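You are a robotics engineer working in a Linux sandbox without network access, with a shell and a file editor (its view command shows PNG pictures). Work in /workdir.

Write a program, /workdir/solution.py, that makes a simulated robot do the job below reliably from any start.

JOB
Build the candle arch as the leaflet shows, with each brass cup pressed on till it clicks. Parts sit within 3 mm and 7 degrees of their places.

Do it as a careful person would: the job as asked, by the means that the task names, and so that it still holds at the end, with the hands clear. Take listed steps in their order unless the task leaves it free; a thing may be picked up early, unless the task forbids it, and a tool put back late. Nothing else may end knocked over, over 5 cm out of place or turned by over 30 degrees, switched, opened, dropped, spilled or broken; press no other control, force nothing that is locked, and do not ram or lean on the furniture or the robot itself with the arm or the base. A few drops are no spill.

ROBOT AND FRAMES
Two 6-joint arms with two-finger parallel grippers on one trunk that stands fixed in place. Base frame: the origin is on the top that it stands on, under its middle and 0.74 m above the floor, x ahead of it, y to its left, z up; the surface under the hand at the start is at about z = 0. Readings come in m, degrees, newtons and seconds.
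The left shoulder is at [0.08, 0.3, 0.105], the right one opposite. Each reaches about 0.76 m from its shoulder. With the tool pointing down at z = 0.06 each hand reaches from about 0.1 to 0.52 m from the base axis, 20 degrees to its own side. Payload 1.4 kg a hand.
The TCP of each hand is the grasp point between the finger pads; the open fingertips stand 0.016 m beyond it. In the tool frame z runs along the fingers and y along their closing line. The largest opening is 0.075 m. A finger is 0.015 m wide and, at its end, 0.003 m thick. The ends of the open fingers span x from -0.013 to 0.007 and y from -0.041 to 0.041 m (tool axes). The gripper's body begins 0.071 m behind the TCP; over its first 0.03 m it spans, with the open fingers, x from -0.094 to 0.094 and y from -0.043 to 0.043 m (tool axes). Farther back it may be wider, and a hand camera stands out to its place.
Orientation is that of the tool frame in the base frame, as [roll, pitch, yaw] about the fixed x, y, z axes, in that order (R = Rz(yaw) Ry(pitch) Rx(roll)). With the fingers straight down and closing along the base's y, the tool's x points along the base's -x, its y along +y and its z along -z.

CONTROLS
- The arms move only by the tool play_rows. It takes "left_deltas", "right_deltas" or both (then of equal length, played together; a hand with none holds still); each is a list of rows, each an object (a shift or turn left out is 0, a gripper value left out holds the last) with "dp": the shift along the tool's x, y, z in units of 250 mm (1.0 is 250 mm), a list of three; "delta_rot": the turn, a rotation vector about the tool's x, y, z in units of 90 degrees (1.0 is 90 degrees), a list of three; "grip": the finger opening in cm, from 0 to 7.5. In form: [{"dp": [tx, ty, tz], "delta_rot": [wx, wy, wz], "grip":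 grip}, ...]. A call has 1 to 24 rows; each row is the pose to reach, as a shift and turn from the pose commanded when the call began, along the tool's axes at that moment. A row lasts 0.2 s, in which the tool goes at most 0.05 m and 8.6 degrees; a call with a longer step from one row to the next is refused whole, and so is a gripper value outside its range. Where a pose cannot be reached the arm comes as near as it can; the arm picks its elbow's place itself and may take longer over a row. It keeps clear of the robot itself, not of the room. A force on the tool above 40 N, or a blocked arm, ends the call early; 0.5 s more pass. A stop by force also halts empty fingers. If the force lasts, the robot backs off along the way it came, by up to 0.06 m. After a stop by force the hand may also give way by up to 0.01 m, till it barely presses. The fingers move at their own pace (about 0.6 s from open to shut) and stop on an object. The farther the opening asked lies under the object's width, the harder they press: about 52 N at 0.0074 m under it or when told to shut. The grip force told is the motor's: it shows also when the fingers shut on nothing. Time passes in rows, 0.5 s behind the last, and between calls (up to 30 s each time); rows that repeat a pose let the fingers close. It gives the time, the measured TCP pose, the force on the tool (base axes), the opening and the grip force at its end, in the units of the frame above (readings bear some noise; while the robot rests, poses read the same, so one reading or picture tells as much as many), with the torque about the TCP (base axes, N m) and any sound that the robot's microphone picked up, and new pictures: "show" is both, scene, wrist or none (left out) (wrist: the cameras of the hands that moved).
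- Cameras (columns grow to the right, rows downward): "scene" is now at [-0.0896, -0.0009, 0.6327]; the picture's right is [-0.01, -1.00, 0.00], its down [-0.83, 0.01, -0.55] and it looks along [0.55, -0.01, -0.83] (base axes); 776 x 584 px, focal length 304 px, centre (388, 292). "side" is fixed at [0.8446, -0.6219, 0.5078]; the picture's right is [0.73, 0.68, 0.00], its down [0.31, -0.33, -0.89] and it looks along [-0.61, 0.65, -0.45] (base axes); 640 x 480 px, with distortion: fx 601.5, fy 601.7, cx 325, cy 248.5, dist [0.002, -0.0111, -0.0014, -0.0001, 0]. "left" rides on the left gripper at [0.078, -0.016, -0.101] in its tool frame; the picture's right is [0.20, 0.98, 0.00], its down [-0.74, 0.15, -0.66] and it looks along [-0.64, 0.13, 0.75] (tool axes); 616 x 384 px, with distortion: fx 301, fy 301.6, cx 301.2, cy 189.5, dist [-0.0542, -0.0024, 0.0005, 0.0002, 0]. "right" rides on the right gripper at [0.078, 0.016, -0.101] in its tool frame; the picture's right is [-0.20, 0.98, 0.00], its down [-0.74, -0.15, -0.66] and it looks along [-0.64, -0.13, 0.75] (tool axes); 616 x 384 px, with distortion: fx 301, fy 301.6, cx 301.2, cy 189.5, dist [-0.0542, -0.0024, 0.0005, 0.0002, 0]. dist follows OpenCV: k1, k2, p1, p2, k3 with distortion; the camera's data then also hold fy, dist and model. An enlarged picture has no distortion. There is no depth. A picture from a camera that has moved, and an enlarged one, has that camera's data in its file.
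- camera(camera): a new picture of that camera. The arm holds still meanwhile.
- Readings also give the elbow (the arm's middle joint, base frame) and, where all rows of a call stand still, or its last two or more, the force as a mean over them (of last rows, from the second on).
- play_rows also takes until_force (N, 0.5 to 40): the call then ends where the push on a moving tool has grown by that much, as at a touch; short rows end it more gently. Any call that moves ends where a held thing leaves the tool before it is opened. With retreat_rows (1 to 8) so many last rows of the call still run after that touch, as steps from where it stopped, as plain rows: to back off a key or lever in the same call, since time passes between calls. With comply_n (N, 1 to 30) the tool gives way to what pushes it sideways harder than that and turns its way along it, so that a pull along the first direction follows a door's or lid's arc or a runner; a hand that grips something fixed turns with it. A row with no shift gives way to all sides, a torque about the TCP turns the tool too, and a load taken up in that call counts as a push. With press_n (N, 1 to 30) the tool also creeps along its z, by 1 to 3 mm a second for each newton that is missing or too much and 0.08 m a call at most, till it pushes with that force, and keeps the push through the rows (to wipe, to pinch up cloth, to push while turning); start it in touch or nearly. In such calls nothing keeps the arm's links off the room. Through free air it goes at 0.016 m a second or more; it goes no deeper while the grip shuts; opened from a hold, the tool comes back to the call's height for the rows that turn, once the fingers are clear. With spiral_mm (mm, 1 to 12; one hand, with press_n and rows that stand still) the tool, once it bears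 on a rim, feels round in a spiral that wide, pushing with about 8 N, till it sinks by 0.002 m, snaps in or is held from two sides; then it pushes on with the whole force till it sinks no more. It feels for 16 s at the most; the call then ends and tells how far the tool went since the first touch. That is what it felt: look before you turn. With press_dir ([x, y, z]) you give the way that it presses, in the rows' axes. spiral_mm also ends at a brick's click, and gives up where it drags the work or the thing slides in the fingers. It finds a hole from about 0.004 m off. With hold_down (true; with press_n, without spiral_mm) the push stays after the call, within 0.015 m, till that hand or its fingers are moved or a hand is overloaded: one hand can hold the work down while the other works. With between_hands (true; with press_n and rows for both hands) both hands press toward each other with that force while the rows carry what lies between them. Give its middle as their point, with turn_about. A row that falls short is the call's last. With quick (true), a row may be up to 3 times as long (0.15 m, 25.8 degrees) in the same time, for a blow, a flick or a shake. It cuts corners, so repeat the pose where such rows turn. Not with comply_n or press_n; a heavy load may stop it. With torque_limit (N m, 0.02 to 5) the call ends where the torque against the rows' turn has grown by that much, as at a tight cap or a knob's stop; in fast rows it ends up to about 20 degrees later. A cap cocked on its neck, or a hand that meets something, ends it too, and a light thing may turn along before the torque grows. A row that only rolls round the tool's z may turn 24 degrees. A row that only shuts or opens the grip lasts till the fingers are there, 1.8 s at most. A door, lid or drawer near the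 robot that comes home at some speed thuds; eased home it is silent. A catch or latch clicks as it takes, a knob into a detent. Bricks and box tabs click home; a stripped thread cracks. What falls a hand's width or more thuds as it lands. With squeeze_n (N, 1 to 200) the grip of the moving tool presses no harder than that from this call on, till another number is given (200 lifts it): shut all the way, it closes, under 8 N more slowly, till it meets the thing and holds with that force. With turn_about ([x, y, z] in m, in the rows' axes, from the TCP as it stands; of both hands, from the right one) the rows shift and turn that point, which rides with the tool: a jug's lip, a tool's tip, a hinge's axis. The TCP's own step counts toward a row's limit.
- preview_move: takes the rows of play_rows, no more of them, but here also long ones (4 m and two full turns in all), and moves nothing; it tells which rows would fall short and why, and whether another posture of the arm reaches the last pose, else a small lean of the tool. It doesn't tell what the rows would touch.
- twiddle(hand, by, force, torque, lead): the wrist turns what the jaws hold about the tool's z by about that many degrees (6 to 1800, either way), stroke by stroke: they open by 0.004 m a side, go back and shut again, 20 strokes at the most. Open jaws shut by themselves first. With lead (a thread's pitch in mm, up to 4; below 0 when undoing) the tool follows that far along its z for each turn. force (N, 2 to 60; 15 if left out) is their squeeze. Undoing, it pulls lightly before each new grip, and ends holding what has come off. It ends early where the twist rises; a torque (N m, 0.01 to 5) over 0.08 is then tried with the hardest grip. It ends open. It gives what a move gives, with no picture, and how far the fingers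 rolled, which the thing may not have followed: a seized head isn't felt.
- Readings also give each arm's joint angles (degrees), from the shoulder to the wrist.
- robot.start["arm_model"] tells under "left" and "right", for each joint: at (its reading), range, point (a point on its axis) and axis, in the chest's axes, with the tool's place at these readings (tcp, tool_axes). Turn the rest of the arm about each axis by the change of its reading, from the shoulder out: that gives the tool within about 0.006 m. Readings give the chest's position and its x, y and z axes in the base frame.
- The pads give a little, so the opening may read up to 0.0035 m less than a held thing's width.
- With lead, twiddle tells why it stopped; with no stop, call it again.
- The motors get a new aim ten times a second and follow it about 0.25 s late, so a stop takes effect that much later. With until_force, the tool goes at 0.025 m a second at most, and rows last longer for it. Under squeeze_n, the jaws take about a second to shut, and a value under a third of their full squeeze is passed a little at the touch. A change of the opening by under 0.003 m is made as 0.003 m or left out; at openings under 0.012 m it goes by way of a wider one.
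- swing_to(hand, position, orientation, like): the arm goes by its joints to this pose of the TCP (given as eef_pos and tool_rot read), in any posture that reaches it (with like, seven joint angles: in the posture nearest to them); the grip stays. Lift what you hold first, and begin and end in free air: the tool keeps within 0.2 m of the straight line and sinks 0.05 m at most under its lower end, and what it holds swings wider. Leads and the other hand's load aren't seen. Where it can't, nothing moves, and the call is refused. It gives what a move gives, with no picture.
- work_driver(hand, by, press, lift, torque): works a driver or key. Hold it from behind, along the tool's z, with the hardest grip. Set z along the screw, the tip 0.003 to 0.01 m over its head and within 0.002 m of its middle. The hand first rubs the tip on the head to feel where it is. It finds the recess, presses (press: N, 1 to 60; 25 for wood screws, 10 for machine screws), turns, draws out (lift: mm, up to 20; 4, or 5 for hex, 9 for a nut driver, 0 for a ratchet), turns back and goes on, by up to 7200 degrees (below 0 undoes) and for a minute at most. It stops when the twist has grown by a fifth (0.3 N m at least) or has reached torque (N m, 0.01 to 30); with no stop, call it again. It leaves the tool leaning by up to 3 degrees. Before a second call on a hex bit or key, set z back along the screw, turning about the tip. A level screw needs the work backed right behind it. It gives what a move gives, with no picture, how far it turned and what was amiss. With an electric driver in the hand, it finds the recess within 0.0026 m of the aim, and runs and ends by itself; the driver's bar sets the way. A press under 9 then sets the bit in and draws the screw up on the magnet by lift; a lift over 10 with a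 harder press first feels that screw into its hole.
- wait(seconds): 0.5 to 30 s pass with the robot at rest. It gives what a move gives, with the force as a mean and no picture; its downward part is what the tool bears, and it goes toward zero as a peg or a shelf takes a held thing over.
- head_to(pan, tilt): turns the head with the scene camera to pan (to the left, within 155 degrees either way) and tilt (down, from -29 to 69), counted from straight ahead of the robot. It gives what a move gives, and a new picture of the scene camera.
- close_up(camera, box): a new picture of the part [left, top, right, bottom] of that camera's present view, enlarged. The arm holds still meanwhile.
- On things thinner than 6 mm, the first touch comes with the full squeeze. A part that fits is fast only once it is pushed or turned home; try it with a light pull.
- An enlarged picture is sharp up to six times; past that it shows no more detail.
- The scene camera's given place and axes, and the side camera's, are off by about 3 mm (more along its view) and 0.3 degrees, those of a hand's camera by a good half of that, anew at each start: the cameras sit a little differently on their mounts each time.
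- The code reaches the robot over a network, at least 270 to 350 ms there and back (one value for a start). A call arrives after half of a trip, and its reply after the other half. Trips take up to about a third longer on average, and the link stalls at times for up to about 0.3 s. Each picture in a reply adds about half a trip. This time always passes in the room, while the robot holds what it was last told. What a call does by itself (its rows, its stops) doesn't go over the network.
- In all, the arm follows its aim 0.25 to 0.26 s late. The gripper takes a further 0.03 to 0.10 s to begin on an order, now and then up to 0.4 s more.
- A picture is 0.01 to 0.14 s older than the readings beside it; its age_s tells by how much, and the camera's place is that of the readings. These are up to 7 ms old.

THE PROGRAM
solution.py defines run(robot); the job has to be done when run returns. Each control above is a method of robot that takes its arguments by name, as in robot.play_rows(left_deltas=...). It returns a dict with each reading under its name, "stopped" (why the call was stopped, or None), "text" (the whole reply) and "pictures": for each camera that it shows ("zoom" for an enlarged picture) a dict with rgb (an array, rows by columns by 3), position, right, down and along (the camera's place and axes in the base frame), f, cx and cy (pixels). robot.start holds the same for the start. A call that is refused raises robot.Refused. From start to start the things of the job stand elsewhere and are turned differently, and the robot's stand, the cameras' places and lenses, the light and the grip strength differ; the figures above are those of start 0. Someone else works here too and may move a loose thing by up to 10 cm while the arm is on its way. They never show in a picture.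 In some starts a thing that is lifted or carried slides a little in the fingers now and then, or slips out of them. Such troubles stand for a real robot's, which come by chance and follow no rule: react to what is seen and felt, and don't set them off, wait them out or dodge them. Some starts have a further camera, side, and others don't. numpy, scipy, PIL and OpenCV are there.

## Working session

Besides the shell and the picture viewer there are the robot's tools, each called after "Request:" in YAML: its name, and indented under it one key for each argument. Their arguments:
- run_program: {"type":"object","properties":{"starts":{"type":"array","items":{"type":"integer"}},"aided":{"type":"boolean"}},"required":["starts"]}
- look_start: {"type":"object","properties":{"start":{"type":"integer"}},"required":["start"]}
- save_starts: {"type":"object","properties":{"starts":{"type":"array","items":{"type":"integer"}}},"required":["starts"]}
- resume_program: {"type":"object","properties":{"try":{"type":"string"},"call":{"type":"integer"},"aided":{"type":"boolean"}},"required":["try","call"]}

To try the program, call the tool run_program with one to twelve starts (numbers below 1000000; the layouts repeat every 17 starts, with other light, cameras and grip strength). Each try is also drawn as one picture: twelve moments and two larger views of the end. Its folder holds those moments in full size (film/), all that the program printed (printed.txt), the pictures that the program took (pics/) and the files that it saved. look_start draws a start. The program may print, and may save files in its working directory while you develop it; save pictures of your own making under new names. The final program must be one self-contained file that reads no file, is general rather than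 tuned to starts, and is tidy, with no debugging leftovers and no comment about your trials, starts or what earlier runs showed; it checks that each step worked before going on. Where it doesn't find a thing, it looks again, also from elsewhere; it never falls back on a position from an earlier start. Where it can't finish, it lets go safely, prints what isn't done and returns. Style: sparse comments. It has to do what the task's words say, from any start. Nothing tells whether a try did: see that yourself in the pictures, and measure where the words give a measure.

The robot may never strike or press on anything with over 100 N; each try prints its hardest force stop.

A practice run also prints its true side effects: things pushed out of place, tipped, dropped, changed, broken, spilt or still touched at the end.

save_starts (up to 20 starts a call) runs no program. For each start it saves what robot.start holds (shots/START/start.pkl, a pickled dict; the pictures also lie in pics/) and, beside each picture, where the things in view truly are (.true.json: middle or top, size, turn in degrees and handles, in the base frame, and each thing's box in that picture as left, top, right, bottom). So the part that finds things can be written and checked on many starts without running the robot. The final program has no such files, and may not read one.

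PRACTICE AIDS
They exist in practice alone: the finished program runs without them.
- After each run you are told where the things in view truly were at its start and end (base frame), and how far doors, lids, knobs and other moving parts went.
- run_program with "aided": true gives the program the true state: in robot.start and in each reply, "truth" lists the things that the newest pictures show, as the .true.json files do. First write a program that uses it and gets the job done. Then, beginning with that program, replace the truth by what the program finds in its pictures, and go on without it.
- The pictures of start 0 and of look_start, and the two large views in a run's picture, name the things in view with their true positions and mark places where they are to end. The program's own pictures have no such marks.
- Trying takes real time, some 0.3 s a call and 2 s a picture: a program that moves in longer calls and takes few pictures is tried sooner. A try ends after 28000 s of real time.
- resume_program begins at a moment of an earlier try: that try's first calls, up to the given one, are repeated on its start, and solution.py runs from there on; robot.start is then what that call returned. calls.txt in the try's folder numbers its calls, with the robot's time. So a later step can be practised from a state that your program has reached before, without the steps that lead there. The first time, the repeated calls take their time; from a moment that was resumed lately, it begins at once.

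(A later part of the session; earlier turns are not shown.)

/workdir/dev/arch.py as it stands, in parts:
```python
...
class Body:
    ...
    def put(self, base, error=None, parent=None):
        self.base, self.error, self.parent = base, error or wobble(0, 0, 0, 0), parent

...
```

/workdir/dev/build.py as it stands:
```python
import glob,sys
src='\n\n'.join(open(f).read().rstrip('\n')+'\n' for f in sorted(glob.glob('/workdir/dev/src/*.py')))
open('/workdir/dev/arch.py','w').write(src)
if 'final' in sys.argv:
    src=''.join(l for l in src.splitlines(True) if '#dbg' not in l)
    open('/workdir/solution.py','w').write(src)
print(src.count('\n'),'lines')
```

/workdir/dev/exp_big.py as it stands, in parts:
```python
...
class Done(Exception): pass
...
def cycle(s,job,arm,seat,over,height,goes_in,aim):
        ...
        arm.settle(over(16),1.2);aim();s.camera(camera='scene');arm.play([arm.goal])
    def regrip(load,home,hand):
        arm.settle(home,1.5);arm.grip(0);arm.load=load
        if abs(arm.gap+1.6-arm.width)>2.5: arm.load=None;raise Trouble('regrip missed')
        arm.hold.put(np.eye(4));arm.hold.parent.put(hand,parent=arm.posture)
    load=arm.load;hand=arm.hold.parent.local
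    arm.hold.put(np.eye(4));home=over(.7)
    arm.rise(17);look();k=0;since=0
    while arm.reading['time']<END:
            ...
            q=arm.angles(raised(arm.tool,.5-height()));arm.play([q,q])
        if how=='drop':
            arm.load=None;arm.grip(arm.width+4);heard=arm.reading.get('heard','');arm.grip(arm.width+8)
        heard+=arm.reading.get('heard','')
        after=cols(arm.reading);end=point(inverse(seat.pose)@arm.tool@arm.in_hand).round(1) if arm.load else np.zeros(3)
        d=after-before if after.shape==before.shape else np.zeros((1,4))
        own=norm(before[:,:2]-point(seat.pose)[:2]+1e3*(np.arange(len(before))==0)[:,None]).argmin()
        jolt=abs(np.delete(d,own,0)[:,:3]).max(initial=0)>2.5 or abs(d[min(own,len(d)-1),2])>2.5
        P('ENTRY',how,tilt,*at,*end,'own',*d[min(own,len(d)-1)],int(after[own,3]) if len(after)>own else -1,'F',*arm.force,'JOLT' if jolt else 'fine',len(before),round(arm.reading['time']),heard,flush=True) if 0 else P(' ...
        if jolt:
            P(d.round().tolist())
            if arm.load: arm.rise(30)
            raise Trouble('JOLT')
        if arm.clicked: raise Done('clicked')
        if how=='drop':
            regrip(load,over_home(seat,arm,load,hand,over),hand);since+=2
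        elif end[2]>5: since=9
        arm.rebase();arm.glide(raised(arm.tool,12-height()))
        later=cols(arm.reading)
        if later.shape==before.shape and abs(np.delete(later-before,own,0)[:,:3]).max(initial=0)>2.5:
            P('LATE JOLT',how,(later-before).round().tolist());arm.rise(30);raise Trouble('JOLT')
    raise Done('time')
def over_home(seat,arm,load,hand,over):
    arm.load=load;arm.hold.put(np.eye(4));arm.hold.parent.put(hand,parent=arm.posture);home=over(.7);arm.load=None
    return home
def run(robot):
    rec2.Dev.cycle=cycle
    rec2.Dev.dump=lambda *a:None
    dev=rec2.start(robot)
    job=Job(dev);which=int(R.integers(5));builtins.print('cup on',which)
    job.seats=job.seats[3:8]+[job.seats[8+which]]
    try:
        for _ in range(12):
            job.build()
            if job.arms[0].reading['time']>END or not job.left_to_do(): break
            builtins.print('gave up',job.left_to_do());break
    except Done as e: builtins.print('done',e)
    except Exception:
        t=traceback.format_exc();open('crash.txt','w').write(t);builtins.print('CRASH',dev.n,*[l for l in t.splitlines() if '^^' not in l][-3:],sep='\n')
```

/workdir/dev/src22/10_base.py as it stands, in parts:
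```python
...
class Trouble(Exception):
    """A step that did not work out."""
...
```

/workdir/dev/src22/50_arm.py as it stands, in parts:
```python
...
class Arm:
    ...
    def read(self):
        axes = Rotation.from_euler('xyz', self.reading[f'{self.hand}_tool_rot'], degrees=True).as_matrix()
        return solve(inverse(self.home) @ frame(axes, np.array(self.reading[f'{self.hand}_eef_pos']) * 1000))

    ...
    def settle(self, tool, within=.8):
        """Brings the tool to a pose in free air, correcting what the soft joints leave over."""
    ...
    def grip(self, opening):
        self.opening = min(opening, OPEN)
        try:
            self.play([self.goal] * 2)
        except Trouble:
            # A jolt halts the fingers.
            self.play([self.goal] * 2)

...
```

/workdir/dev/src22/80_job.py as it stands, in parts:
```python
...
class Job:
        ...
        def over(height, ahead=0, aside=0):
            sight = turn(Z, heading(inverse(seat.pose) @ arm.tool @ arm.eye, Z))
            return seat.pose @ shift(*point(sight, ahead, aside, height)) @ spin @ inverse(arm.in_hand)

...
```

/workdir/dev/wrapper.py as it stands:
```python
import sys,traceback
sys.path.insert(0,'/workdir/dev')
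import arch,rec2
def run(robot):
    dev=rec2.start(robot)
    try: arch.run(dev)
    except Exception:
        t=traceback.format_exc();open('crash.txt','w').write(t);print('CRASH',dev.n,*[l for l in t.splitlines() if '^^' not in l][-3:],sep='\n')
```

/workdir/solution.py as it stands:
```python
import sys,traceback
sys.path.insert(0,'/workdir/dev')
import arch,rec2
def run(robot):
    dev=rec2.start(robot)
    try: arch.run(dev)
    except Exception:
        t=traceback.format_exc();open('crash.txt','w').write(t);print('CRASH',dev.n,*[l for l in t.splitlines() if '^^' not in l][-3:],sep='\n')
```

```bash
cd /workdir; python3 - <<'E'
s=open('dev/exp_big.py').read()
s=s.replace("""    def regrip(load,home,hand):
        arm.settle(home,1.5);arm.grip(0);arm.load=load
        if abs(arm.gap+1.6-arm.width)>2.5: arm.load=None;raise Trouble('regrip missed')
        arm.hold.put(np.eye(4));arm.hold.parent.put(hand,parent=arm.posture)
    load=arm.load;hand=arm.hold.parent.local
    arm.hold.put(np.eye(4));home=over(.7)
""","""    def regrip():
        arm.load=load;arm.hold.put(np.eye(4),parent=arm.hold.parent);home=over(.7);arm.load=None
        arm.settle(home,1.2);arm.grip(0)
        if abs(arm.gap+1.6-arm.width)>2.5: raise Trouble('regrip missed')
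        arm.load=load
    load=arm.load
""")
s=s.replace("regrip(load,over_home(seat,arm,load,hand,over),hand);since+=2","regrip();since+=2")
i=s.index("def over_home");j=s.index("def run(robot)");s=s[:i]+s[j:]
i=s.index("        P('ENTRY'");j=s.index(" if 0 else ");s=s[:i]+"        "+s[j+11:]
open('dev/exp_big.py','w').write(s)
E
sed -n 8,62p dev/exp_big.py; python3 dev/build.py; cp dev/exp_big.py solution.py; python3 -c "import solution"
```

```text
def cols(r):
    T=r.get('truth',[]);return np.array([[*np.array(x['centre'])*1000,x['tilt']] for x in T if 'column' in x['name'] or 'foot' in x['name']])
def cycle(s,job,arm,seat,over,height,goes_in,aim):
    if seat.shape is not CUP: return
    P=arch.print
    def look():
        arm.settle(over(16),1.2);aim();s.camera(camera='scene');arm.play([arm.goal])
    def regrip():
        arm.load=load;arm.hold.put(np.eye(4),parent=arm.hold.parent);home=over(.7);arm.load=None
        arm.settle(home,1.2);arm.grip(0)
        if abs(arm.gap+1.6-arm.width)>2.5: raise Trouble('regrip missed')
        arm.load=load
    load=arm.load
    arm.rise(17);look();k=0;since=0
    while arm.reading['time']<END:
        k+=1;since+=1
        if since>8: look();since=0
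        how=R.choice(['slow','slow','fast','fast','drop']);r=R.uniform(0,1.9);a=R.uniform(0,2*np.pi);tilt=R.choice([0,0,4]);b=R.uniform(0,2*np.pi)
        foot=seat.pose@shift(z=10);lean_=foot@turn(Z,b)@turn(X,tilt*DEG)@turn(Z,-b)@inverse(foot)
        tool=shift(r*np.cos(a),r*np.sin(a))@lean_@over(10 if how!='drop' else 8)
        if arm.margin(arm.angles(tool))<1: tool=shift(r*np.cos(a),r*np.sin(a))@over(10 if how!='drop' else 8);tilt=0
        arm.settle(tool,.8)
        before=cols(arm.reading);at=point(inverse(seat.pose)@arm.tool@arm.in_hand).round(1);t0=arm.reading['time'];arm.rebase();heard=''
        if how=='slow': arm.glide(raised(arm.tool,1-height()),1,until_force=4)
        if how=='fast':
            q=arm.angles(raised(arm.tool,.5-height()));arm.play([q,q])
        if how=='drop':
            arm.load=None;arm.grip(arm.width+4);heard=arm.reading.get('heard','');arm.grip(arm.width+8)
        heard+=arm.reading.get('heard','')
        after=cols(arm.reading);end=point(inverse(seat.pose)@arm.tool@arm.in_hand).round(1) if arm.load else np.zeros(3)
        d=after-before if after.shape==before.shape else np.zeros((1,4))
        own=norm(before[:,:2]-point(seat.pose)[:2]+1e3*(np.arange(len(before))==0)[:,None]).argmin()
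        jolt=abs(np.delete(d,own,0)[:,:3]).max(initial=0)>2.5 or abs(d[min(own,len(d)-1),2])>2.5
        P('ENTRY',how,tilt,*at,*end,'own',*d[min(own,len(d)-1)].round(),int(after[own,3]) if len(after)>own else -1,'F',*arm.force,'JOLT' if jolt else 'fine',len(before),round(arm.reading['time']),heard)
        if jolt:
            P(d.round().tolist())
            if arm.load: arm.rise(30)
            raise Trouble('JOLT')
        if arm.clicked: raise Done('clicked')
        if how=='drop':
            regrip();since+=2
        elif end[2]>5: since=9
        arm.rebase();arm.glide(raised(arm.tool,12-height()))
        later=cols(arm.reading)
        if later.shape==before.shape and abs(np.delete(later-before,own,0)[:,:3]).max(initial=0)>2.5:
            P('LATE JOLT',how,(later-before).round().tolist());arm.rise(30);raise Trouble('JOLT')
    raise Done('time')
def run(robot):
    rec2.Dev.cycle=cycle
    rec2.Dev.dump=lambda *a:None
    dev=rec2.start(robot)
    job=Job(dev);which=int(R.integers(5));builtins.print('cup on',which)
    job.seats=job.seats[3:8]+[job.seats[8+which]]
    try:
        for _ in range(12):
1717 lines
```

Request:
run_program:
  starts: [171,173,174,175,181,182]
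  aided: true

```text
start 171: the program ran to its end; ended at 3010 s after 1742 calls; force stops 1, the hardest at 66 N; side effects: none; picture: runs/030_start171/film.png
truly, at the start (base frame, m): candle arch foot middle [0.324, -0.069, 0.014], turned -93.0 degrees; short column middle [0.356, 0.226, 0.035], turned 132.0 degrees; medium column middle [0.419, 0.128, 0.039], turned -140.0 degrees; tall column middle [0.335, 0.283, 0.06], turned -90.0 degrees; medium column middle [0.421, 0.371, 0.047], turned 133.0 degrees; short column middle [0.363, 0.326, 0.035], turned -6.0 degrees; wooden heart middle [0.267, 0.363, 0.034], turned -90.0 degrees; wooden star middle [0.267, 0.283, 0.039], turned -90.0 degrees; wooden heart middle [0.267, 0.203, 0.034], turned -90.0 degrees; arch candle middle [0.41, -0.289, 0.052], turned -90.0 degrees; arch candle middle [0.41, -0.337, 0.052], turned -90.0 degrees; arch candle middle [0.41, -0.385, 0.052], turned -90.0 degrees; arch candle middle [0.41, -0.433, 0.052], turned -90.0 degrees; arch candle middle [0.41, -0.481, 0.052], turned -90.0 degrees; brass candle cup middle [0.255, -0.267, 0.022], turned -113.0 degrees; brass candle cup middle [0.195, -0.34, 0.014], turned -128.0 degrees
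truly, at the end (base frame, m): candle arch foot middle [0.333, -0.068, 0.014], turned -100.0 degrees; short column middle [0.065, -0.029, 0.011], turned -53.0 degrees; medium column middle [0.461, -0.231, 0.011], turned 144.0 degrees; tall column middle [0.35, -0.071, 0.064], turned 145.0 degrees; medium column middle [0.15, -0.083, 0.039], turned 77.0 degrees; short column middle [0.37, 0.047, 0.039], turned -47.0 degrees; wooden heart middle [0.267, 0.363, 0.034], turned -90.0 degrees; wooden star middle [0.267, 0.283, 0.039], turned -90.0 degrees; wooden heart middle [0.267, 0.203, 0.034], turned -90.0 degrees; arch candle middle [0.41, -0.289, 0.052], turned -90.0 degrees; arch candle middle [0.41, -0.337, 0.052], turned -90.0 degrees; arch candle middle [0.41, -0.385, 0.052], turned -90.0 degrees; arch candle middle [0.41, -0.433, 0.052], turned -90.0 degrees; arch candle middle [0.41, -0.481, 0.052], turned -90.0 degrees; brass candle cup middle [0.251, -0.266, 0.022], turned -111.0 degrees; brass candle cup middle [0.195, -0.34, 0.014], turned -128.0 degrees
cup on 4
c90 Trying again, since the left hand does not get to its place.
c742 Trying again, since regrip missed.
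c1291 Trying again, since the tall column is not where it was.
c1367 Trying again, since the left hand does not get to its place.
c1407 Trying again, since the left hand does not get to its place.
c1527 Trying again, since the medium column did not stay where it was put.
c1647 Trying again, since there is no way to bring a short column to its place.
c1679 Trying again, since there is no way to bring a short column to its place.
c1710 Trying again, since there is no way to bring a short column to its place.
c1742 Trying again, since there is no way to bring a short column to its place.

start 173: the program ran to its end; ended at 1426 s after 604 calls; force stops 0; side effects: none; picture: runs/030_start173/film.png
truly, at the start (base frame, m): candle arch foot middle [0.293, 0.02, 0.014], turned 178.0 degrees; short column middle [0.387, 0.346, 0.035], turned -168.0 degrees; medium column middle [0.423, 0.445, 0.047], turned -69.0 degrees; tall column middle [0.34, 0.345, 0.06], turned -90.0 degrees; medium column middle [0.246, 0.215, 0.039], turned -106.0 degrees; short column middle [0.313, 0.447, 0.035], turned 31.0 degrees; wooden heart middle [0.272, 0.425, 0.034], turned -90.0 degrees; wooden star middle [0.272, 0.345, 0.039], turned -90.0 degrees; wooden heart middle [0.272, 0.265, 0.034], turned -90.0 degrees; arch candle middle [0.41, -0.189, 0.052], turned -90.0 degrees; arch candle middle [0.41, -0.237, 0.052], turned -90.0 degrees; arch candle middle [0.41, -0.285, 0.052], turned -90.0 degrees; arch candle middle [0.41, -0.333, 0.052], turned -90.0 degrees; arch candle middle [0.41, -0.381, 0.052], turned -90.0 degrees; brass candle cup middle [0.236, -0.191, 0.022], turned -54.0 degrees; brass candle cup middle [0.214, -0.357, 0.014], turned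 114.0 degrees
truly, at the end (base frame, m): candle arch foot middle [0.272, -0.036, 0.017], turned 155.0 degrees; short column middle [0.156, 0.0, 0.039], turned 130.0 degrees; medium column middle [0.414, -0.151, 0.011], turned -83.0 degrees; tall column middle [0.4, 0.202, 0.011], turned -99.0 degrees; medium column middle [0.199, -0.175, 0.011], turned 128.0 degrees; short column middle [0.377, -0.093, 0.027], turned -30.0 degrees; wooden heart middle [0.272, 0.425, 0.034], turned -90.0 degrees; wooden star middle [0.272, 0.345, 0.039], turned -90.0 degrees; wooden heart middle [0.272, 0.265, 0.034], turned -90.0 degrees; arch candle middle [0.41, -0.189, 0.052], turned -90.0 degrees; arch candle middle [0.41, -0.237, 0.052], turned -90.0 degrees; arch candle middle [0.41, -0.285, 0.052], turned -90.0 degrees; arch candle middle [0.41, -0.333, 0.052], turned -90.0 degrees; arch candle middle [0.41, -0.381, 0.052], turned -90.0 degrees; brass candle cup middle [0.162, -0.118, 0.014], turned -22.0 degrees; brass candle cup middle [0.214, -0.357, 0.014], turned 114.0 degrees
cup on 1
c272 Trying again, since JOLT.
c338 Trying again, since a short column cannot be found.
c379 Trying again, since a short column cannot be found.
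c421 Trying again, since a short column cannot be found.
c457 Trying again, since a short column cannot be found.
c496 Trying again, since a short column cannot be found.
c534 Trying again, since a short column cannot be found.
c569 Trying again, since a short column cannot be found.
c604 Trying again, since a short column cannot be found.
gave up ['placing a short column', 'placing a medium column', 'placing a medium column', 'placing a tall column', 'placing a cup']

start 174: the program ran to its end; ended at 1598 s after 839 calls; force stops 0; side effects: arch column2 on the floor; picture: runs/030_start174/film.png
truly, at the start (base frame, m): candle arch foot middle [0.287, -0.001, 0.014], turned -172.0 degrees; short column middle [0.352, 0.317, 0.035], turned -106.0 degrees; medium column middle [0.409, 0.271, 0.047], turned 114.0 degrees; tall column middle [0.341, 0.36, 0.06], turned -93.0 degrees; medium column middle [0.337, 0.401, 0.047], turned 145.0 degrees; short column middle [0.375, 0.214, 0.027], turned -31.0 degrees; wooden heart middle [0.278, 0.444, 0.034], turned -93.0 degrees; wooden star middle [0.273, 0.364, 0.039], turned -93.0 degrees; wooden heart middle [0.268, 0.284, 0.034], turned -93.0 degrees; arch candle middle [0.41, -0.189, 0.052], turned -90.0 degrees; arch candle middle [0.41, -0.237, 0.052], turned -90.0 degrees; arch candle middle [0.41, -0.285, 0.052], turned -90.0 degrees; arch candle middle [0.41, -0.333, 0.052], turned -90.0 degrees; arch candle middle [0.41, -0.381, 0.052], turned -90.0 degrees; brass candle cup middle [0.256, -0.17, 0.022], turned 76.0 degrees; brass candle cup middle [0.243, -0.289, 0.022], turned 38.0 degrees
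truly, at the end (base frame, m): candle arch foot middle [0.207, 0.017, 0.014], turned 175.0 degrees; short column middle [0.326, -0.01, 0.039], turned -137.0 degrees; medium column middle [0.146, 0.005, 0.051], turned -58.0 degrees; tall column middle [-0.143, 0.215, -0.729], turned 138.0 degrees; medium column middle [0.266, -0.005, 0.051], turned -179.0 degrees; short column middle [0.086, 0.01, 0.039], turned 25.0 degrees; wooden heart middle [0.278, 0.444, 0.034], turned -93.0 degrees; wooden star middle [0.273, 0.364, 0.039], turned -93.0 degrees; wooden heart middle [0.268, 0.284, 0.034], turned -93.0 degrees; arch candle middle [0.41, -0.189, 0.052], turned -90.0 degrees; arch candle middle [0.41, -0.237, 0.052], turned -90.0 degrees; arch candle middle [0.41, -0.285, 0.052], turned -90.0 degrees; arch candle middle [0.41, -0.333, 0.052], turned -90.0 degrees; arch candle middle [0.41, -0.381, 0.052], turned -90.0 degrees; brass candle cup middle [0.256, -0.17, 0.022], turned 76.0 degrees; brass candle cup middle [0.243, -0.289, 0.022], turned 38.0 degrees
cup on 1
c213 Trying again, since regrip missed.
c431 Trying again, since the short column is not where it was.
c480 Trying again, since a short column cannot be found.
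c506 Trying again, since a column is the other way round.
c582 Trying again, since the foot is not where it was.
c763 Trying again, since a tall column cannot be found.
c789 Trying again, since a tall column cannot be found.
c814 Trying again, since a tall column cannot be found.
c839 Trying again, since a tall column cannot be found.
gave up ['placing a tall column', 'placing a cup']

start 175: the program ran to its end; ended at 3102 s after 1960 calls; force stops 0; side effects: arch column4 is still touched; picture: runs/030_start175/film.png
truly, at the start (base frame, m): candle arch foot middle [0.341, 0.042, 0.014], turned -94.0 degrees; short column middle [0.395, 0.23, 0.035], turned 19.0 degrees; medium column middle [0.437, 0.433, 0.047], turned 41.0 degrees; tall column middle [0.34, 0.345, 0.06], turned -90.0 degrees; medium column middle [0.411, 0.345, 0.047], turned -170.0 degrees; short column middle [0.228, 0.47, 0.027], turned 173.0 degrees; wooden heart middle [0.272, 0.425, 0.034], turned -90.0 degrees; wooden star middle [0.272, 0.345, 0.039], turned -90.0 degrees; wooden heart middle [0.272, 0.265, 0.034], turned -90.0 degrees; arch candle middle [0.41, -0.189, 0.052], turned -90.0 degrees; arch candle middle [0.41, -0.237, 0.052], turned -90.0 degrees; arch candle middle [0.41, -0.285, 0.052], turned -90.0 degrees; arch candle middle [0.41, -0.333, 0.052], turned -90.0 degrees; arch candle middle [0.41, -0.381, 0.052], turned -90.0 degrees; brass candle cup middle [0.324, -0.168, 0.022], turned -148.0 degrees; brass candle cup middle [0.181, -0.306, 0.014], turned 130.0 degrees
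truly, at the end (base frame, m): candle arch foot middle [0.378, 0.249, 0.035], turned -58.0 degrees; short column middle [0.286, 0.018, 0.011], turned -48.0 degrees; medium column middle [0.405, -0.044, 0.011], turned -164.0 degrees; tall column middle [0.319, 0.1, 0.052], turned -22.0 degrees; medium column middle [0.374, 0.315, 0.065], turned 137.0 degrees; short column middle [0.346, 0.37, 0.067], turned 159.0 degrees; wooden heart middle [0.234, 0.492, 0.034], turned -85.0 degrees; wooden star middle [0.245, 0.412, 0.039], turned -85.0 degrees; wooden heart middle [0.248, 0.332, 0.034], turned -85.0 degrees; arch candle middle [0.41, -0.189, 0.052], turned -90.0 degrees; arch candle middle [0.41, -0.237, 0.052], turned -90.0 degrees; arch candle middle [0.41, -0.285, 0.052], turned -90.0 degrees; arch candle middle [0.41, -0.333, 0.052], turned -90.0 degrees; arch candle middle [0.41, -0.381, 0.052], turned -90.0 degrees; brass candle cup middle [0.148, -0.101, 0.014], turned 172.0 degrees; brass candle cup middle [0.181, -0.306, 0.014], turned 130.0 degrees
cup on 2
c1356 Trying again, since JOLT.
c1448 Trying again, since the left hand does not get to its place.
c1572 Trying again, since the left hand does not get to its place.
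c1635 Trying again, since the left hand does not get to its place.
c1704 Trying again, since the left hand does not get to its place.
c1768 Trying again, since the left hand does not get to its place.
c1832 Trying again, since the left hand does not get to its place.
c1896 Trying again, since the left hand does not get to its place.
c1960 Trying again, since the left hand does not get to its place.

start 181: the program ran to its end; ended at 1344 s after 713 calls; force stops 0; side effects: arch column4 on the floor; picture: runs/030_start181/film.png
truly, at the start (base frame, m): candle arch foot middle [0.298, 0.219, 0.014], turned 134.0 degrees; short column middle [0.369, 0.605, 0.035], turned 71.0 degrees; medium column middle [0.384, 0.469, 0.047], turned -3.0 degrees; tall column middle [0.341, 0.541, 0.06], turned -96.0 degrees; medium column middle [0.391, 0.427, 0.047], turned 41.0 degrees; short column middle [0.401, 0.65, 0.035], turned 83.0 degrees; wooden heart middle [0.282, 0.628, 0.034], turned -96.0 degrees; wooden star middle [0.274, 0.548, 0.039], turned -96.0 degrees; wooden heart middle [0.265, 0.469, 0.034], turned -96.0 degrees; arch candle middle [0.4, 0.031, 0.052], turned -86.0 degrees; arch candle middle [0.403, -0.017, 0.052], turned -86.0 degrees; arch candle middle [0.407, -0.065, 0.052], turned -86.0 degrees; arch candle middle [0.411, -0.113, 0.052], turned -86.0 degrees; arch candle middle [0.415, -0.16, 0.052], turned -86.0 degrees; brass candle cup middle [0.259, 0.006, 0.022], turned -86.0 degrees; brass candle cup middle [0.091, -0.076, 0.014], turned 120.0 degrees
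truly, at the end (base frame, m): candle arch foot middle [0.314, 0.275, 0.014], turned 154.0 degrees; short column middle [0.415, 0.208, 0.039], turned 74.0 degrees; medium column middle [0.323, 0.12, 0.011], turned -17.0 degrees; tall column middle [0.307, 0.26, 0.064], turned -154.0 degrees; medium column middle [0.252, 0.285, 0.051], turned 38.0 degrees; short column middle [-0.902, 1.849, -0.729], turned -123.0 degrees; wooden heart middle [0.282, 0.628, 0.034], turned -96.0 degrees; wooden star middle [0.274, 0.548, 0.039], turned -96.0 degrees; wooden heart middle [0.265, 0.469, 0.034], turned -96.0 degrees; arch candle middle [0.4, 0.031, 0.052], turned -86.0 degrees; arch candle middle [0.403, -0.017, 0.052], turned -86.0 degrees; arch candle middle [0.407, -0.065, 0.052], turned -86.0 degrees; arch candle middle [0.411, -0.113, 0.052], turned -86.0 degrees; arch candle middle [0.415, -0.16, 0.052], turned -86.0 degrees; brass candle cup middle [0.259, 0.006, 0.022], turned -86.0 degrees; brass candle cup middle [0.493, 0.356, 0.017], turned -100.0 degrees
cup on 4
c42 Trying again, since the right arm was stopped: stopped in row 9 (right hand): the arm was blocked; the commanded pose is now the measured one.
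c466 Trying again, since JOLT.
c502 Trying again, since a short column cannot be found.
c533 Trying again, since a short column cannot be found.
c564 Trying again, since a short column cannot be found.
c595 Trying again, since a short column cannot be found.
c626 Trying again, since a short column cannot be found.
c657 Trying again, since a short column cannot be found.
c688 Trying again, since a short column cannot be found.
c713 Trying again, since a short column cannot be found.
gave up ['placing a short column', 'placing a medium column', 'placing a cup']

start 182: the program ran to its end; ended at 1866 s after 1081 calls; force stops 0; side effects: arch cup0 is still touched; picture: runs/030_start182/film.png
truly, at the start (base frame, m): candle arch foot middle [0.329, 0.109, 0.014], turned 122.0 degrees; short column middle [0.453, 0.544, 0.027], turned 67.0 degrees; medium column middle [0.394, 0.519, 0.047], turned 25.0 degrees; tall column middle [0.34, 0.445, 0.06], turned -90.0 degrees; medium column middle [0.332, 0.385, 0.047], turned 89.0 degrees; short column middle [0.338, 0.331, 0.035], turned 22.0 degrees; wooden heart middle [0.272, 0.525, 0.034], turned -90.0 degrees; wooden star middle [0.272, 0.445, 0.039], turned -90.0 degrees; wooden heart middle [0.272, 0.365, 0.034], turned -90.0 degrees; arch candle middle [0.41, -0.089, 0.052], turned -90.0 degrees; arch candle middle [0.41, -0.137, 0.052], turned -90.0 degrees; arch candle middle [0.41, -0.185, 0.052], turned -90.0 degrees; arch candle middle [0.41, -0.233, 0.052], turned -90.0 degrees; arch candle middle [0.41, -0.281, 0.052], turned -90.0 degrees; brass candle cup middle [0.353, -0.095, 0.022], turned 43.0 degrees; brass candle cup middle [0.243, -0.21, 0.022], turned -179.0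 degrees
truly, at the end (base frame, m): candle arch foot middle [0.333, 0.114, 0.014], turned 121.0 degrees; short column middle [0.256, 0.207, 0.039], turned 12.0 degrees; medium column middle [0.156, 0.029, 0.011], turned 76.0 degrees; tall column middle [0.319, 0.105, 0.064], turned -162.0 degrees; medium column middle [0.435, 0.199, 0.039], turned -94.0 degrees; short column middle [0.381, 0.002, 0.039], turned -77.0 degrees; wooden heart middle [0.272, 0.525, 0.034], turned -90.0 degrees; wooden star middle [0.272, 0.445, 0.039], turned -90.0 degrees; wooden heart middle [0.272, 0.365, 0.034], turned -90.0 degrees; arch candle middle [0.41, -0.089, 0.052], turned -90.0 degrees; arch candle middle [0.41, -0.137, 0.052], turned -90.0 degrees; arch candle middle [0.41, -0.185, 0.052], turned -90.0 degrees; arch candle middle [0.41, -0.233, 0.052], turned -90.0 degrees; arch candle middle [0.41, -0.281, 0.052], turned -90.0 degrees; brass candle cup middle [0.44, 0.192, 0.084], turned -74.0 degrees; brass candle cup middle [0.243, -0.21, 0.022], turned -179.0 degrees
cup on 2
c283 Trying again, since JOLT.
c311 Trying again, since the cup is not where it was.
c743 Trying again, since JOLT.
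c759 Trying again, since the cup did not stay where it was put.
c851 Trying again, since the left hand does not get to its place.
c919 Trying again, since the medium column did not stay where it was put.
c976 Trying again, since the fingers missed the medium column.
c1024 Trying again, since the medium column is not where it was.
c1081 Trying again, since the fingers met something on the way to the medium column.
gave up ['placing a medium column', 'placing a medium column', 'placing a cup']
```

```bash
cd /workdir; cp dev/wrapper.py solution.py; for d in runs/030_*; do echo == $d; grep -c ENTRY $d/dbg.txt; grep ENTRY $d/dbg.txt | awk '{print $3}' | sort | uniq -c | tr '\n' ' '; echo; grep -n -B3 -A2 'JOLT \|LATE JOLT' $d/dbg.txt | cut -c1-220; done
```

```text
== runs/030_start171
157
     37 drop      52 fast      68 slow 
== runs/030_start173
20
      3 drop       6 fast      11 slow 
236-c265 ENTRY slow 0 -0.8 -1.1 10.5 -0.8 -1.4 1.1 own 1.0 1.0 0.0 1.0 1 F -1.1 0.0 0.1 fine 6 463 
237-c268 ENTRY slow 4 1.8 -0.5 10.1 1.0 -0.4 2.2 own -1.0 0.0 0.0 2.0 2 F 0.8 0.8 0.3 fine 6 468 
238-c271   !! thud, thud None
239:c271 ENTRY slow 4 -1.0 1.3 10.4 -0.6 1.2 1.1 own 0.0 -2.0 0.0 1.0 1 F 0.0 0.1 1.1 JOLT 6 473 thud, thud
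240-c271 [[2.0, -8.0, 0.0, 0.0], [0.0, -2.0, 0.0, 1.0], [-8.0, -57.0, -9.0, 128.0], [58.0, 36.0, -25.0, 90.0], [-73.0, -126.0, -40.0, 90.0], [-2.0, -13.0, 8.0, 5.0]]
241-c272 Trying again, since JOLT.
== runs/030_start174
37
      8 drop      10 fast      19 slow 
== runs/030_start175
207
     38 drop      84 fast      85 slow 
511-c1347     [fit c1347] true-est [-0.3 -0.4 -0.2] tilt 0 est 1
512-c1347 aim cup share [[0.64, 0.79], [0.86, 0.92], [0.87, 0.97]] hold [ 0.3  0.1  3.   0.  -0.6  0. ] foot [ 0.3 -0. ] at [ 0.5  1.3 19.7] q [-34.  -3.  18.  41.  -3.   1.]
513-c1351 ENTRY fast 0 0.1 0.2 9.5 0.1 -0.3 1.3 own 0.0 0.0 0.0 0.0 0 F 0.3 -0.3 3.5 fine 6 1708 
514:c1355 ENTRY fast 0 -1.3 0.6 11.0 -1.1 1.1 1.3 own 2.0 0.0 0.0 1.0 1 F 0.3 -0.2 3.3 JOLT 6 1712 
515-c1355 [[1.0, 1.0, 0.0, 0.0], [0.0, 1.0, 0.0, 0.0], [35.0, -32.0, -13.0, 120.0], [55.0, 17.0, -29.0, 117.0], [2.0, 0.0, 0.0, 1.0], [3.0, 2.0, 1.0, 1.0]]
516-c1356 Trying again, since JOLT.
== runs/030_start181
46
      8 drop      18 fast      20 slow 
357-c457 aim cup share [[0.55, 0.69], [0.81, 0.89], [0.83, 0.97]] hold [-0.6 -0.1  0.2  0.5 -2.4  0. ] foot [-0.2 -0.2] at [-0.2 -2.8 15.4] q [-22. -11.  16.  69.  -1.   3.]
358-c462 ENTRY fast 0 -2.0 -1.1 9.7 -2.7 -1.5 1.9 own 1.0 -1.0 0.0 2.0 2 F 1.0 0.9 3.3 fine 6 682 
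359-c466   !! thud, thud, thud, thud None
360:c466 ENTRY drop 0 1.3 0.1 8.4 0.0 0.0 0.0 own 8.0 22.0 0.0 1.0 1 F -0.9 -0.1 -0.2 JOLT 6 687 thud, thud, thud, thud
361-c466 [[7.0, 24.0, 0.0, 0.0], [22.0, 37.0, 0.0, 1.0], [14.0, 28.0, 1.0, 3.0], [8.0, 22.0, 0.0, 1.0], [1.0, 16.0, 1.0, 4.0], [-1105.0, 1429.0, -717.0, 111.0]]
362-c466 Trying again, since JOLT.
== runs/030_start182
91
     14 drop      36 fast      41 slow 
227-c269 aim cup share [[0.59, 0.62], [0.82, 0.89], [0.75, 0.93]] hold [-0.2  0.   0.4  0.1 -1.3  0. ] foot [-0.3 -0.4] at [ 0.4 -1.2 16.7] q [-42.  15.  -4.  60.   3.  -3.]
228-c275 ENTRY slow 0 0.0 -0.8 10.3 -1.6 -1.2 4.4 own -1.0 -1.0 0.0 1.0 1 F -0.5 0.4 -0.6 fine 6 422 
229-c279 ENTRY fast 4 -0.9 0.0 9.6 -3.1 -0.7 3.6 own 1.0 -1.0 1.0 2.0 2 F 0.6 -1.1 7.2 fine 6 426 
230:c282 ENTRY fast 0 0.7 -0.1 9.5 -1.6 -1.1 3.0 own 1.0 0.0 -5.0 -1.0 1 F 2.0 -0.4 4.8 JOLT 6 429 
231-c282 [[0.0, 0.0, 0.0, 0.0], [0.0, 0.0, 0.0, 0.0], [0.0, 0.0, 0.0, 0.0], [0.0, 0.0, 0.0, 0.0], [1.0, 0.0, -5.0, -1.0], [0.0, 0.0, 0.0, 0.0]]
232-c283 Trying again, since JOLT.
--
443-c735 ENTRY fast 0 0.4 1.0 10.8 0.8 0.5 2.4 own 0.0 -1.0 0.0 1.0 1 F 1.1 1.4 2.9 fine 6 1013 
444-c739 ENTRY slow 4 -0.6 0.6 8.8 -0.1 0.8 3.0 own 0.0 0.0 0.0 1.0 1 F 0.5 0.8 2.2 fine 6 1019 
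445-c742   !! thud None
446:c742 ENTRY fast 0 0.6 0.1 9.8 2.3 -5.7 4.6 own 6.0 6.0 1.0 5.0 5 F 0.5 0.5 7.2 JOLT 6 1022 thud
447-c742 [[4.0, 3.0, 0.0, 0.0], [4.0, 1.0, 1.0, 4.0], [5.0, 2.0, 1.0, 2.0], [4.0, 2.0, -1.0, 1.0], [6.0, 6.0, 1.0, 5.0], [81.0, -66.0, -18.0, 57.0]]
448-c743   !! snap None
```

```bash
cd /workdir/dev; export OMP_NUM_THREADS=1 OPENBLAS_NUM_THREADS=1; cat footjumps.py; for d in ../runs/030_*; do echo == $d; grep -n 'thud\|Trying' $d/dbg.txt | cut -c1-150 | head -12; done
```

```text
from tools import *
for run in sorted(sum([glob.glob(f'../runs/{a}*') for a in sys.argv[1:]],[])):
    try: L=load(run,raw=True)
    except Exception as e: continue
    last=None
    for i,(n,k,r,t) in enumerate(L):
        if not isinstance(r,dict): continue
        F=[x for x in r.get('truth',[]) if 'foot' in x['name']]
        if not F: continue
        c=np.array(F[0]['centre'])*1000
        if last is not None and norm(c-last[0])>2.5:
            h='left' if 'left_deltas' in k else 'right'
            print(run[8:],i,n,(c-last[0]).round(),'in foot',((c-last[0])@turn(Z,last[1]*DEG)[:3,:3]).round(),'yaw',F[0]['yaw']-last[1],'tilt',F[0]['tilt'],'gap',r.get(h+'_finger_gap'),(r.get('stopped') or '')[:90],r.get('heard',''))
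        last=c,F[0]['yaw']
== ../runs/030_start171
140:c90 Trying again, since the left hand does not get to its place.
414:c742 Trying again, since regrip missed.
644:c1289   !! thud None
648:c1291 Trying again, since the tall column is not where it was.
813:c1367 Trying again, since the left hand does not get to its place.
899:c1407 Trying again, since the left hand does not get to its place.
1054:c1527 Trying again, since the medium column did not stay where it was put.
1374:c1647 Trying again, since there is no way to bring a short column to its place.
1479:c1679 Trying again, since there is no way to bring a short column to its place.
1601:c1710 Trying again, since there is no way to bring a short column to its place.
1701:c1742 Trying again, since there is no way to bring a short column to its place.
== ../runs/030_start173
238:c271   !! thud, thud None
239:c271 ENTRY slow 4 -1.0 1.3 10.4 -0.6 1.2 1.1 own 0.0 -2.0 0.0 1.0 1 F 0.0 0.1 1.1 JOLT 6 473 thud, thud
241:c272 Trying again, since JOLT.
473:c338 Trying again, since a short column cannot be found.
646:c379 Trying again, since a short column cannot be found.
817:c421 Trying again, since a short column cannot be found.
941:c457 Trying again, since a short column cannot be found.
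1110:c496 Trying again, since a short column cannot be found.
1252:c534 Trying again, since a short column cannot be found.
1392:c569 Trying again, since a short column cannot be found.
1514:c604 Trying again, since a short column cannot be found.
== ../runs/030_start174
201:c213 Trying again, since regrip missed.
313:c431 Trying again, since the short column is not where it was.
457:c480 Trying again, since a short column cannot be found.
546:c504   !! thud None
549:c506 Trying again, since a column is the other way round.
712:c582 Trying again, since the foot is not where it was.
883:c763 Trying again, since a tall column cannot be found.
908:c789 Trying again, since a tall column cannot be found.
933:c814 Trying again, since a tall column cannot be found.
958:c839 Trying again, since a tall column cannot be found.
== ../runs/030_start175
516:c1356 Trying again, since JOLT.
758:c1448 Trying again, since the left hand does not get to its place.
759:c1451   !! thud, thud None
1070:c1572 Trying again, since the left hand does not get to its place.
1262:c1635 Trying again, since the left hand does not get to its place.
1337:c1704 Trying again, since the left hand does not get to its place.
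1412:c1768 Trying again, since the left hand does not get to its place.
1487:c1832 Trying again, since the left hand does not get to its place.
1562:c1896 Trying again, since the left hand does not get to its place.
1637:c1960 Trying again, since the left hand does not get to its place.
== ../runs/030_start181
124:c42 Trying again, since the right arm was stopped: stopped in row 9 (right hand): the arm was blocked; the commanded pose is now the measured one.
359:c466   !! thud, thud, thud, thud None
360:c466 ENTRY drop 0 1.3 0.1 8.4 0.0 0.0 0.0 own 8.0 22.0 0.0 1.0 1 F -0.9 -0.1 -0.2 JOLT 6 687 thud, thud, thud, thud
362:c466 Trying again, since JOLT.
516:c502 Trying again, since a short column cannot be found.
657:c533 Trying again, since a short column cannot be found.
798:c564 Trying again, since a short column cannot be found.
939:c595 Trying again, since a short column cannot be found.
1079:c626 Trying again, since a short column cannot be found.
1217:c657 Trying again, since a short column cannot be found.
1319:c688 Trying again, since a short column cannot be found.
1344:c713 Trying again, since a short column cannot be found.
== ../runs/030_start182
232:c283 Trying again, since JOLT.
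273:c311 Trying again, since the cup is not where it was.
445:c742   !! thud None
446:c742 ENTRY fast 0 0.6 0.1 9.8 2.3 -5.7 4.6 own 6.0 6.0 1.0 5.0 5 F 0.5 0.5 7.2 JOLT 6 1022 thud
449:c743 Trying again, since JOLT.
462:c759 Trying again, since the cup did not stay where it was put.
689:c851 Trying again, since the left hand does not get to its place.
756:c919 Trying again, since the medium column did not stay where it was put.
757:c922   !! thud, thud None
1036:c976 Trying again, since the fingers missed the medium column.
1294:c1024 Trying again, since the medium column is not where it was.
1373:c1081 Trying again, since the fingers met something on the way to the medium column.
```

```bash
cd /workdir; sed -n 636,650p runs/030_start171/dbg.txt | cut -c1-200; echo; sed -n 405,415p runs/030_start171/dbg.txt | cut -c1-200; echo; sed -n 196,202p runs/030_start174/dbg.txt | cut -c1-200; sed -n 300,314p runs/030_start174/dbg.txt | cut -c1-200; cd dev;  export OMP_NUM_THREADS=1 OPENBLAS_NUM_THREADS=1; python3 jolt2.py 030_start171 030_start174 021 022 020 2>&1 | cut -c1-220
```

```text
c1263 ENTRY slow 0 -0.7 -0.3 10.0 -1.0 0.3 1.7 own -1.0 0.0 0.0 1.0 1 F 0.5 1.3 1.3 fine 6 1748 
c1266 ENTRY slow 0 0.7 0.0 9.5 0.5 -0.9 2.0 own -1.0 0.0 0.0 1.0 1 F 1.1 1.4 0.2 fine 6 1753 
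c1269 ENTRY fast 0 0.7 -0.0 10.9 -0.9 0.7 1.3 own 1.0 0.0 0.0 0.0 1 F 1.3 1.2 3.5 fine 6 1757 
c1275 ENTRY slow 4 -2.3 -0.3 11.0 -3.6 -0.3 7.4 own 0.0 0.0 0.0 1.0 1 F 0.7 -0.3 -0.3 fine 6 1764 
c1279   near 0.68 [-0.1 -0.1  0.  -0.2  0.1  0. ] far 0.68 [-0.1 -0.1  0.  -0.2  0.1  0. ]
c1279     [fit c1279] 
c1279 aim cup share [[0.62, 0.7], [0.72, 0.86], [0.79, 0.97]] hold [ 0.4  0.1 -0.2 -0.3  0.   0. ] foot [ 0.2 -0.3] at [-0.8 -0.7 16.5] q [ 36.  14.  -8.  70.  14. -44.]
c1286 ENTRY fast 4 -1.0 -2.1 11.3 -5.0 1.8 6.0 own 2.0 2.0 0.0 4.0 4 F 0.1 -1.1 14.7 fine 6 1775 
c1289   !! thud None
c1291   near 0.64 [-0.2 -0.4  0.4  0.1  1.5  0. ] far 0.64 [-0.2 -0.4  0.4  0.1  1.6  0. ]
c1291     [fit c1291] 
c1291 aim cup share [[0.56, 0.7], [0.07, 0.03], [0.0, 0.01]] hold [ 0.5 -0.  -0.  -0.   1.5  0. ] foot [-0.8  0.9] at [ 3.4  2.  16.5] q [ 36.  14.  -8.  70.  14. -44.]
c1291 Trying again, since the tall column is not where it was.
c1298 fixture foot [0.22 0.74 2.27]
c1298 fixture wood tray [2.53 2.51 1.26 0.27 0.28]

c704 aim cup share [[0.62, 0.7], [0.83, 0.93], [0.85, 0.97]] hold [ 0.6  0.   1.6 -0.1 -1.9  0. ] foot [ 0.  -0.1] at [-2.5  1.9 18.5] q [39. 10. -3. 62. -1. -4.]
c710 ENTRY drop 0 1.3 0.1 6.9 0.0 0.0 0.0 own 0.0 0.0 0.0 0.0 0 F 0.6 0.3 0.3 fine 6 1024 
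c719 ENTRY fast 0 1.7 0.8 9.3 0.1 0.4 1.5 own 1.0 -1.0 0.0 0.0 0 F 0.0 1.7 1.3 fine 6 1034 
c723 ENTRY slow 4 0.2 0.5 10.0 0.8 0.6 1.6 own 0.0 0.0 0.0 0.0 0 F -0.9 0.4 1.4 fine 6 1040 
c727 ENTRY slow 0 1.7 -0.2 9.8 1.5 0.1 7.3 own 0.0 0.0 0.0 0.0 0 F 0.6 0.3 0.0 fine 6 1046 
c732   near 0.67 [-0.1 -0.   0.5 -0.1 -1.5  0. ] far 0.69 [-0.2 -0.   0.6 -0.1 -1.9  0. ]
c732     [fit c732] 
c732 aim cup share [[0.63, 0.73], [0.91, 0.94], [0.84, 0.97]] hold [-0.2 -0.   0.6 -0.  -1.3  0. ] foot [-0.1  0.1] at [ 0.2  1.2 16.4] q [39.  9. -2. 62. -1. -3.]
c740 ENTRY drop 4 -0.2 -1.3 8.2 0.0 0.0 0.0 own -1.0 -1.0 0.0 -1.0 0 F 1.0 0.1 -0.4 fine 6 1059 
c742 Trying again, since regrip missed.
c751 fixture foot [2.88 2.88 0.69]

c201 ENTRY fast 4 0.3 1.2 9.8 -0.0 -0.3 5.6 own 1.0 1.0 0.0 2.0 2 F -1.7 -1.4 18.3 fine 6 367 
c205   near 0.68 [ 0.  -0.1  0.  -0.1 -0.3  0. ] far 0.51 [ 0.9  0.1  0.2 -0.1  7.7  0. ]
c205     [fit c205] 
c205 aim cup share [[0.68, 0.0], [0.78, 0.82], [0.18, 0.73]] hold [ 0.  -0.   0.  -0.1 -0.2  0. ] foot [-0.2  0.1] at [-0.5  1.2 15.6] q [69.  1. 17. 58. -1. -2.]
c211 ENTRY drop 0 -0.7 1.4 7.5 0.0 0.0 0.0 own 0.0 -1.0 0.0 -1.0 0 F -0.2 -0.5 -0.3 fine 6 377 
c213 Trying again, since regrip missed.
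c222 fixture foot [2.78 0.75 2.79]
c396   near 0.57 [ 1.5  0.2 -0.1  0.2 -2.1  0. ] far 0.54 [ 2.2  0.4 -0.4 -0.   5.5  0. ]
c396     [fit c396] 
c396 aim cup share [[0.6, 0.0], [0.86, 0.84], [0.94, 0.74]] hold [ 0.6  0.3  1.   0.2 -3.9  0. ] foot [0.3 0.2] at [-1.1  2.3 17.7] q [-72.  12.   4.  57.   0.  -2.]
c400 ENTRY slow 4 1.4 0.3 9.7 1.7 0.3 2.1 own -1.0 0.0 0.0 2.0 2 F 0.3 -0.5 0.7 fine 6 648 
c404 ENTRY slow 0 1.3 -0.3 9.8 1.2 -0.4 2.7 own 0.0 0.0 0.0 2.0 2 F 0.3 -0.9 -0.4 fine 6 654 
c407 ENTRY slow 0 -0.4 1.6 11.1 -0.7 1.7 1.5 own 0.0 0.0 0.0 1.0 1 F -0.8 -0.6 -0.5 fine 6 660 
c412 ENTRY fast 0 0.8 0.4 9.3 1.5 1.6 2.4 own 0.0 0.0 0.0 0.0 0 F 0.4 0.8 -0.2 fine 6 665 
c415 ENTRY fast 0 -1.6 0.4 10.2 -1.3 1.5 0.8 own 1.0 0.0 0.0 1.0 1 F -0.4 -0.2 5.1 fine 6 668 
c420 ENTRY drop 4 0.6 0.3 8.4 0.0 0.0 0.0 own -1.0 0.0 0.0 0.0 0 F -0.7 -1.2 0.5 fine 6 674 
c427 ENTRY slow 0 0.2 -0.8 9.0 -0.0 -1.2 0.9 own 1.0 1.0 0.0 2.0 2 F 0.9 -2.0 1.3 fine 6 684 
c431   near 0.56 [ 2.2  0.4 -1.5  0.2  0.8  0. ] far 0.52 [ 1.2 -0.  -0.4  0.2  4.   0. ]
c431     [fit c431] 
c431 aim cup share [[0.55, 0.0], [0.06, 0.0], [0.93, 0.72]] hold [ 1.8  0.1 -1.1  0.2  1.7  0. ] foot [0.  0.4] at [-2.2  2.  15.9] q [-72.  11.   5.  56.   0.  -2.]
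c431 Trying again, since the short column is not where it was.
c438 fixture foot [2.71 0.75 2.71]
020_start132 c543 right tcp [ 66.  15. 122.] rows 2 uf None gap 0.0245 0.0305 F [2.0, 0.8, 0.3]   t 925.2
       candle arch fo [ 0.  0. 14.] 0 -103.0 -> [-45.  -7.  14.] 0 -101.0
       short column   [120.  17.  39.] 0 -104.0 -> [74. 14. 39.] 0 -109.0
       medium column  [60. 18. 51.] 0 -162.0 -> [14. 12. 51.] 0 -179.0
       tall column    [ 0. 16. 64.] 0 -143.0 -> [-46.  60.  27.] 111 -87.0
       medium column  [-59.  17.  51.] 0 -39.0 -> [-106.    7.   51.] 0 -38.0
       short column   [-120.   16.   39.] 0 5.0 -> [-165.    5.   39.] 0 7.0
       wooden heart   [-89. -27.  40.] 0 -103.0 -> [-134.  -38.   40.] 0 -101.0
       wooden star    [  0. -27.  45.] 0 -103.0 -> [-44. -35.  45.] 0 -101.0
       wooden heart   [ 90. -26.  40.] 0 -103.0 -> [ 46. -30.  40.] 0 -101.0
       brass candle c [-59.  17.  97.] 0 20.0 -> [-106.    6.   97.] 0 21.0
021_start149 c409 right tcp [122.  18.  97.] rows 2 uf None gap 0.0242 0.0302 F [-0.4, 1.0, 0.6]   t 798.3
       candle arch fo [ 0.  0. 14.] 0 -103.0 -> [ 5. -3. 14.] 0 -103.0
       short column   [120.  18.  39.] 0 -110.0 -> [126.  15.  39.] 3 -132.0
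       medium column  [60. 18. 51.] 0 174.0 -> [66.  3. 82.] 19 -180.0
       tall column    [ 1. 18. 64.] 0 -143.0 -> [19. 21. 64.] 0 -159.0
       medium column  [-60.  17.  51.] 0 -9.0 -> [-56.  16.  52.] 4 -52.0
       short column   [-120.   16.   39.] 0 3.0 -> [-115.   14.   39.] 0 13.0
       wooden heart   [ 91. -26.  40.] 0 77.0 -> [ 96. -28.  43.] 5 77.0
       wooden star    [  0. -27.  45.] 0 77.0 -> [  7. -28.  48.] 4 77.0
       wooden heart   [-90. -28.  40.] 0 -103.0 -> [-86. -29.  41.] 4 -103.0
021_start150 c414 left tcp [113.  16. 100.] rows 2 uf None gap 0.0244 0.0306 F [0.6, 0.8, -0.2]   t 913.6
       candle arch fo [-0. -0. 14.] 0 -9.0 -> [33.  9. 14.] 0 -9.0
       short column   [-119.   18.   39.] 0 132.0 -> [-85.  26.  40.] 4 132.0
       medium column  [60. 18. 51.] 0 -143.0 -> [94. 26. 53.] 0 -126.0
       tall column    [ 0. 17. 64.] 0 -127.0 -> [31. 26. 64.] 3 -153.0
       medium column  [-59.  17.  51.] 0 -55.0 -> [-6. 27. 41.] 5 -73.0
       short column   [120.  18.  39.] 0 -81.0 -> [154.  25.  39.] 0 -107.0
       wooden heart   [ 90. -26.  40.] 0 171.0 -> [124. -18.  40.] 3 171.0
       wooden star    [  0. -26.  45.] 0 171.0 -> [ 33. -18.  45.] 1 171.0
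       wooden heart   [-90. -27.  40.] 0 -9.0 -> [-57. -18.  40.] 1 -9.0
       brass candle c [119.  17.  82.] 1 95.0 -> [103. 165.  26.] 117 -60.0
022_start153 c212 left tcp [-120.   15.   92.] rows 8 uf 3 gap 0.0243 0.0245 F [0.5, -0.1, 0.1]  thud t 446.0
       candle arch fo [ 0.  0. 14.] 0 -85.0 -> [-0.  9. 14.] 0 -83.0
       short column   [-120.   18.   39.] 0 82.0 -> [-120.   22.   40.] 3 109.0
       medium column  [61. 19. 60.] 180 -135.0 -> [82. -8. 43.] 97 -149.0
       tall column    [-1. 17. 64.] 0 -143.0 -> [ -59. -231.   37.] 118 -171.0
       medium column  [-61.  17.  51.] 0 118.0 -> [-50.   0. 104.] 45 137.0
       short column   [120.  17.  39.] 0 12.0 -> [119.  30.  39.] 2 45.0
       brass candle c [-120.   17.   82.] 1 -59.0 -> [-120.   20.   76.] 7 -58.0
030_start171 c1288 right tcp [  8.  20. 151.] rows 1 uf None gap 0.0243 0.0243 F [0.6, -0.1, -0.8]   t 1777.3
       candle arch fo [ 0.  0. 14.] 0 -93.0 -> [-5.  5. 15.] 2 -93.0
       short column   [-120.   16.   39.] 0 103.0 -> [-159.   31.   59.] 73 164.0
       medium column  [60. 17. 51.] 0 -171.0 -> [44. 67. 44.] 169 -25.0
       tall column    [-1. 18. 64.] 2 -170.0 -> [-3. 21. 66.] 4 132.0
       medium column  [-60.  16.  51.] 0 74.0 -> [-66.  24.  52.] 4 74.0
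       short column   [120.  17.  39.] 0 -51.0 -> [123.  -9.  45.] 74 -116.0
030_start174 c502 left tcp [112.   7.  58.] rows 2 uf None gap 0.034 0.0207 F [0.0, 0.5, 0.1]   t 899.5
       candle arch fo [-0.  0. 14.] 0 -172.0 -> [-6. -3. 14.] 0 -173.0
       short column   [113.   9.  41.] 1 -177.0 -> [114.  12.  41.] 1 175.0
       medium column  [-59.  16.  51.] 0 66.0 -> [-66.  11.  54.] 5 85.0
       tall column    [ 0. 17. 64.] 0 -153.0 -> [ 63. -83.  30.] 116 -2.0
       medium column  [60. 16. 51.] 0 17.0 -> [54. 13. 52.] 1 20.0
       short column   [-119.   18.   39.] 0 -56.0 -> [-124.   15.   47.] 2 -18.0
```

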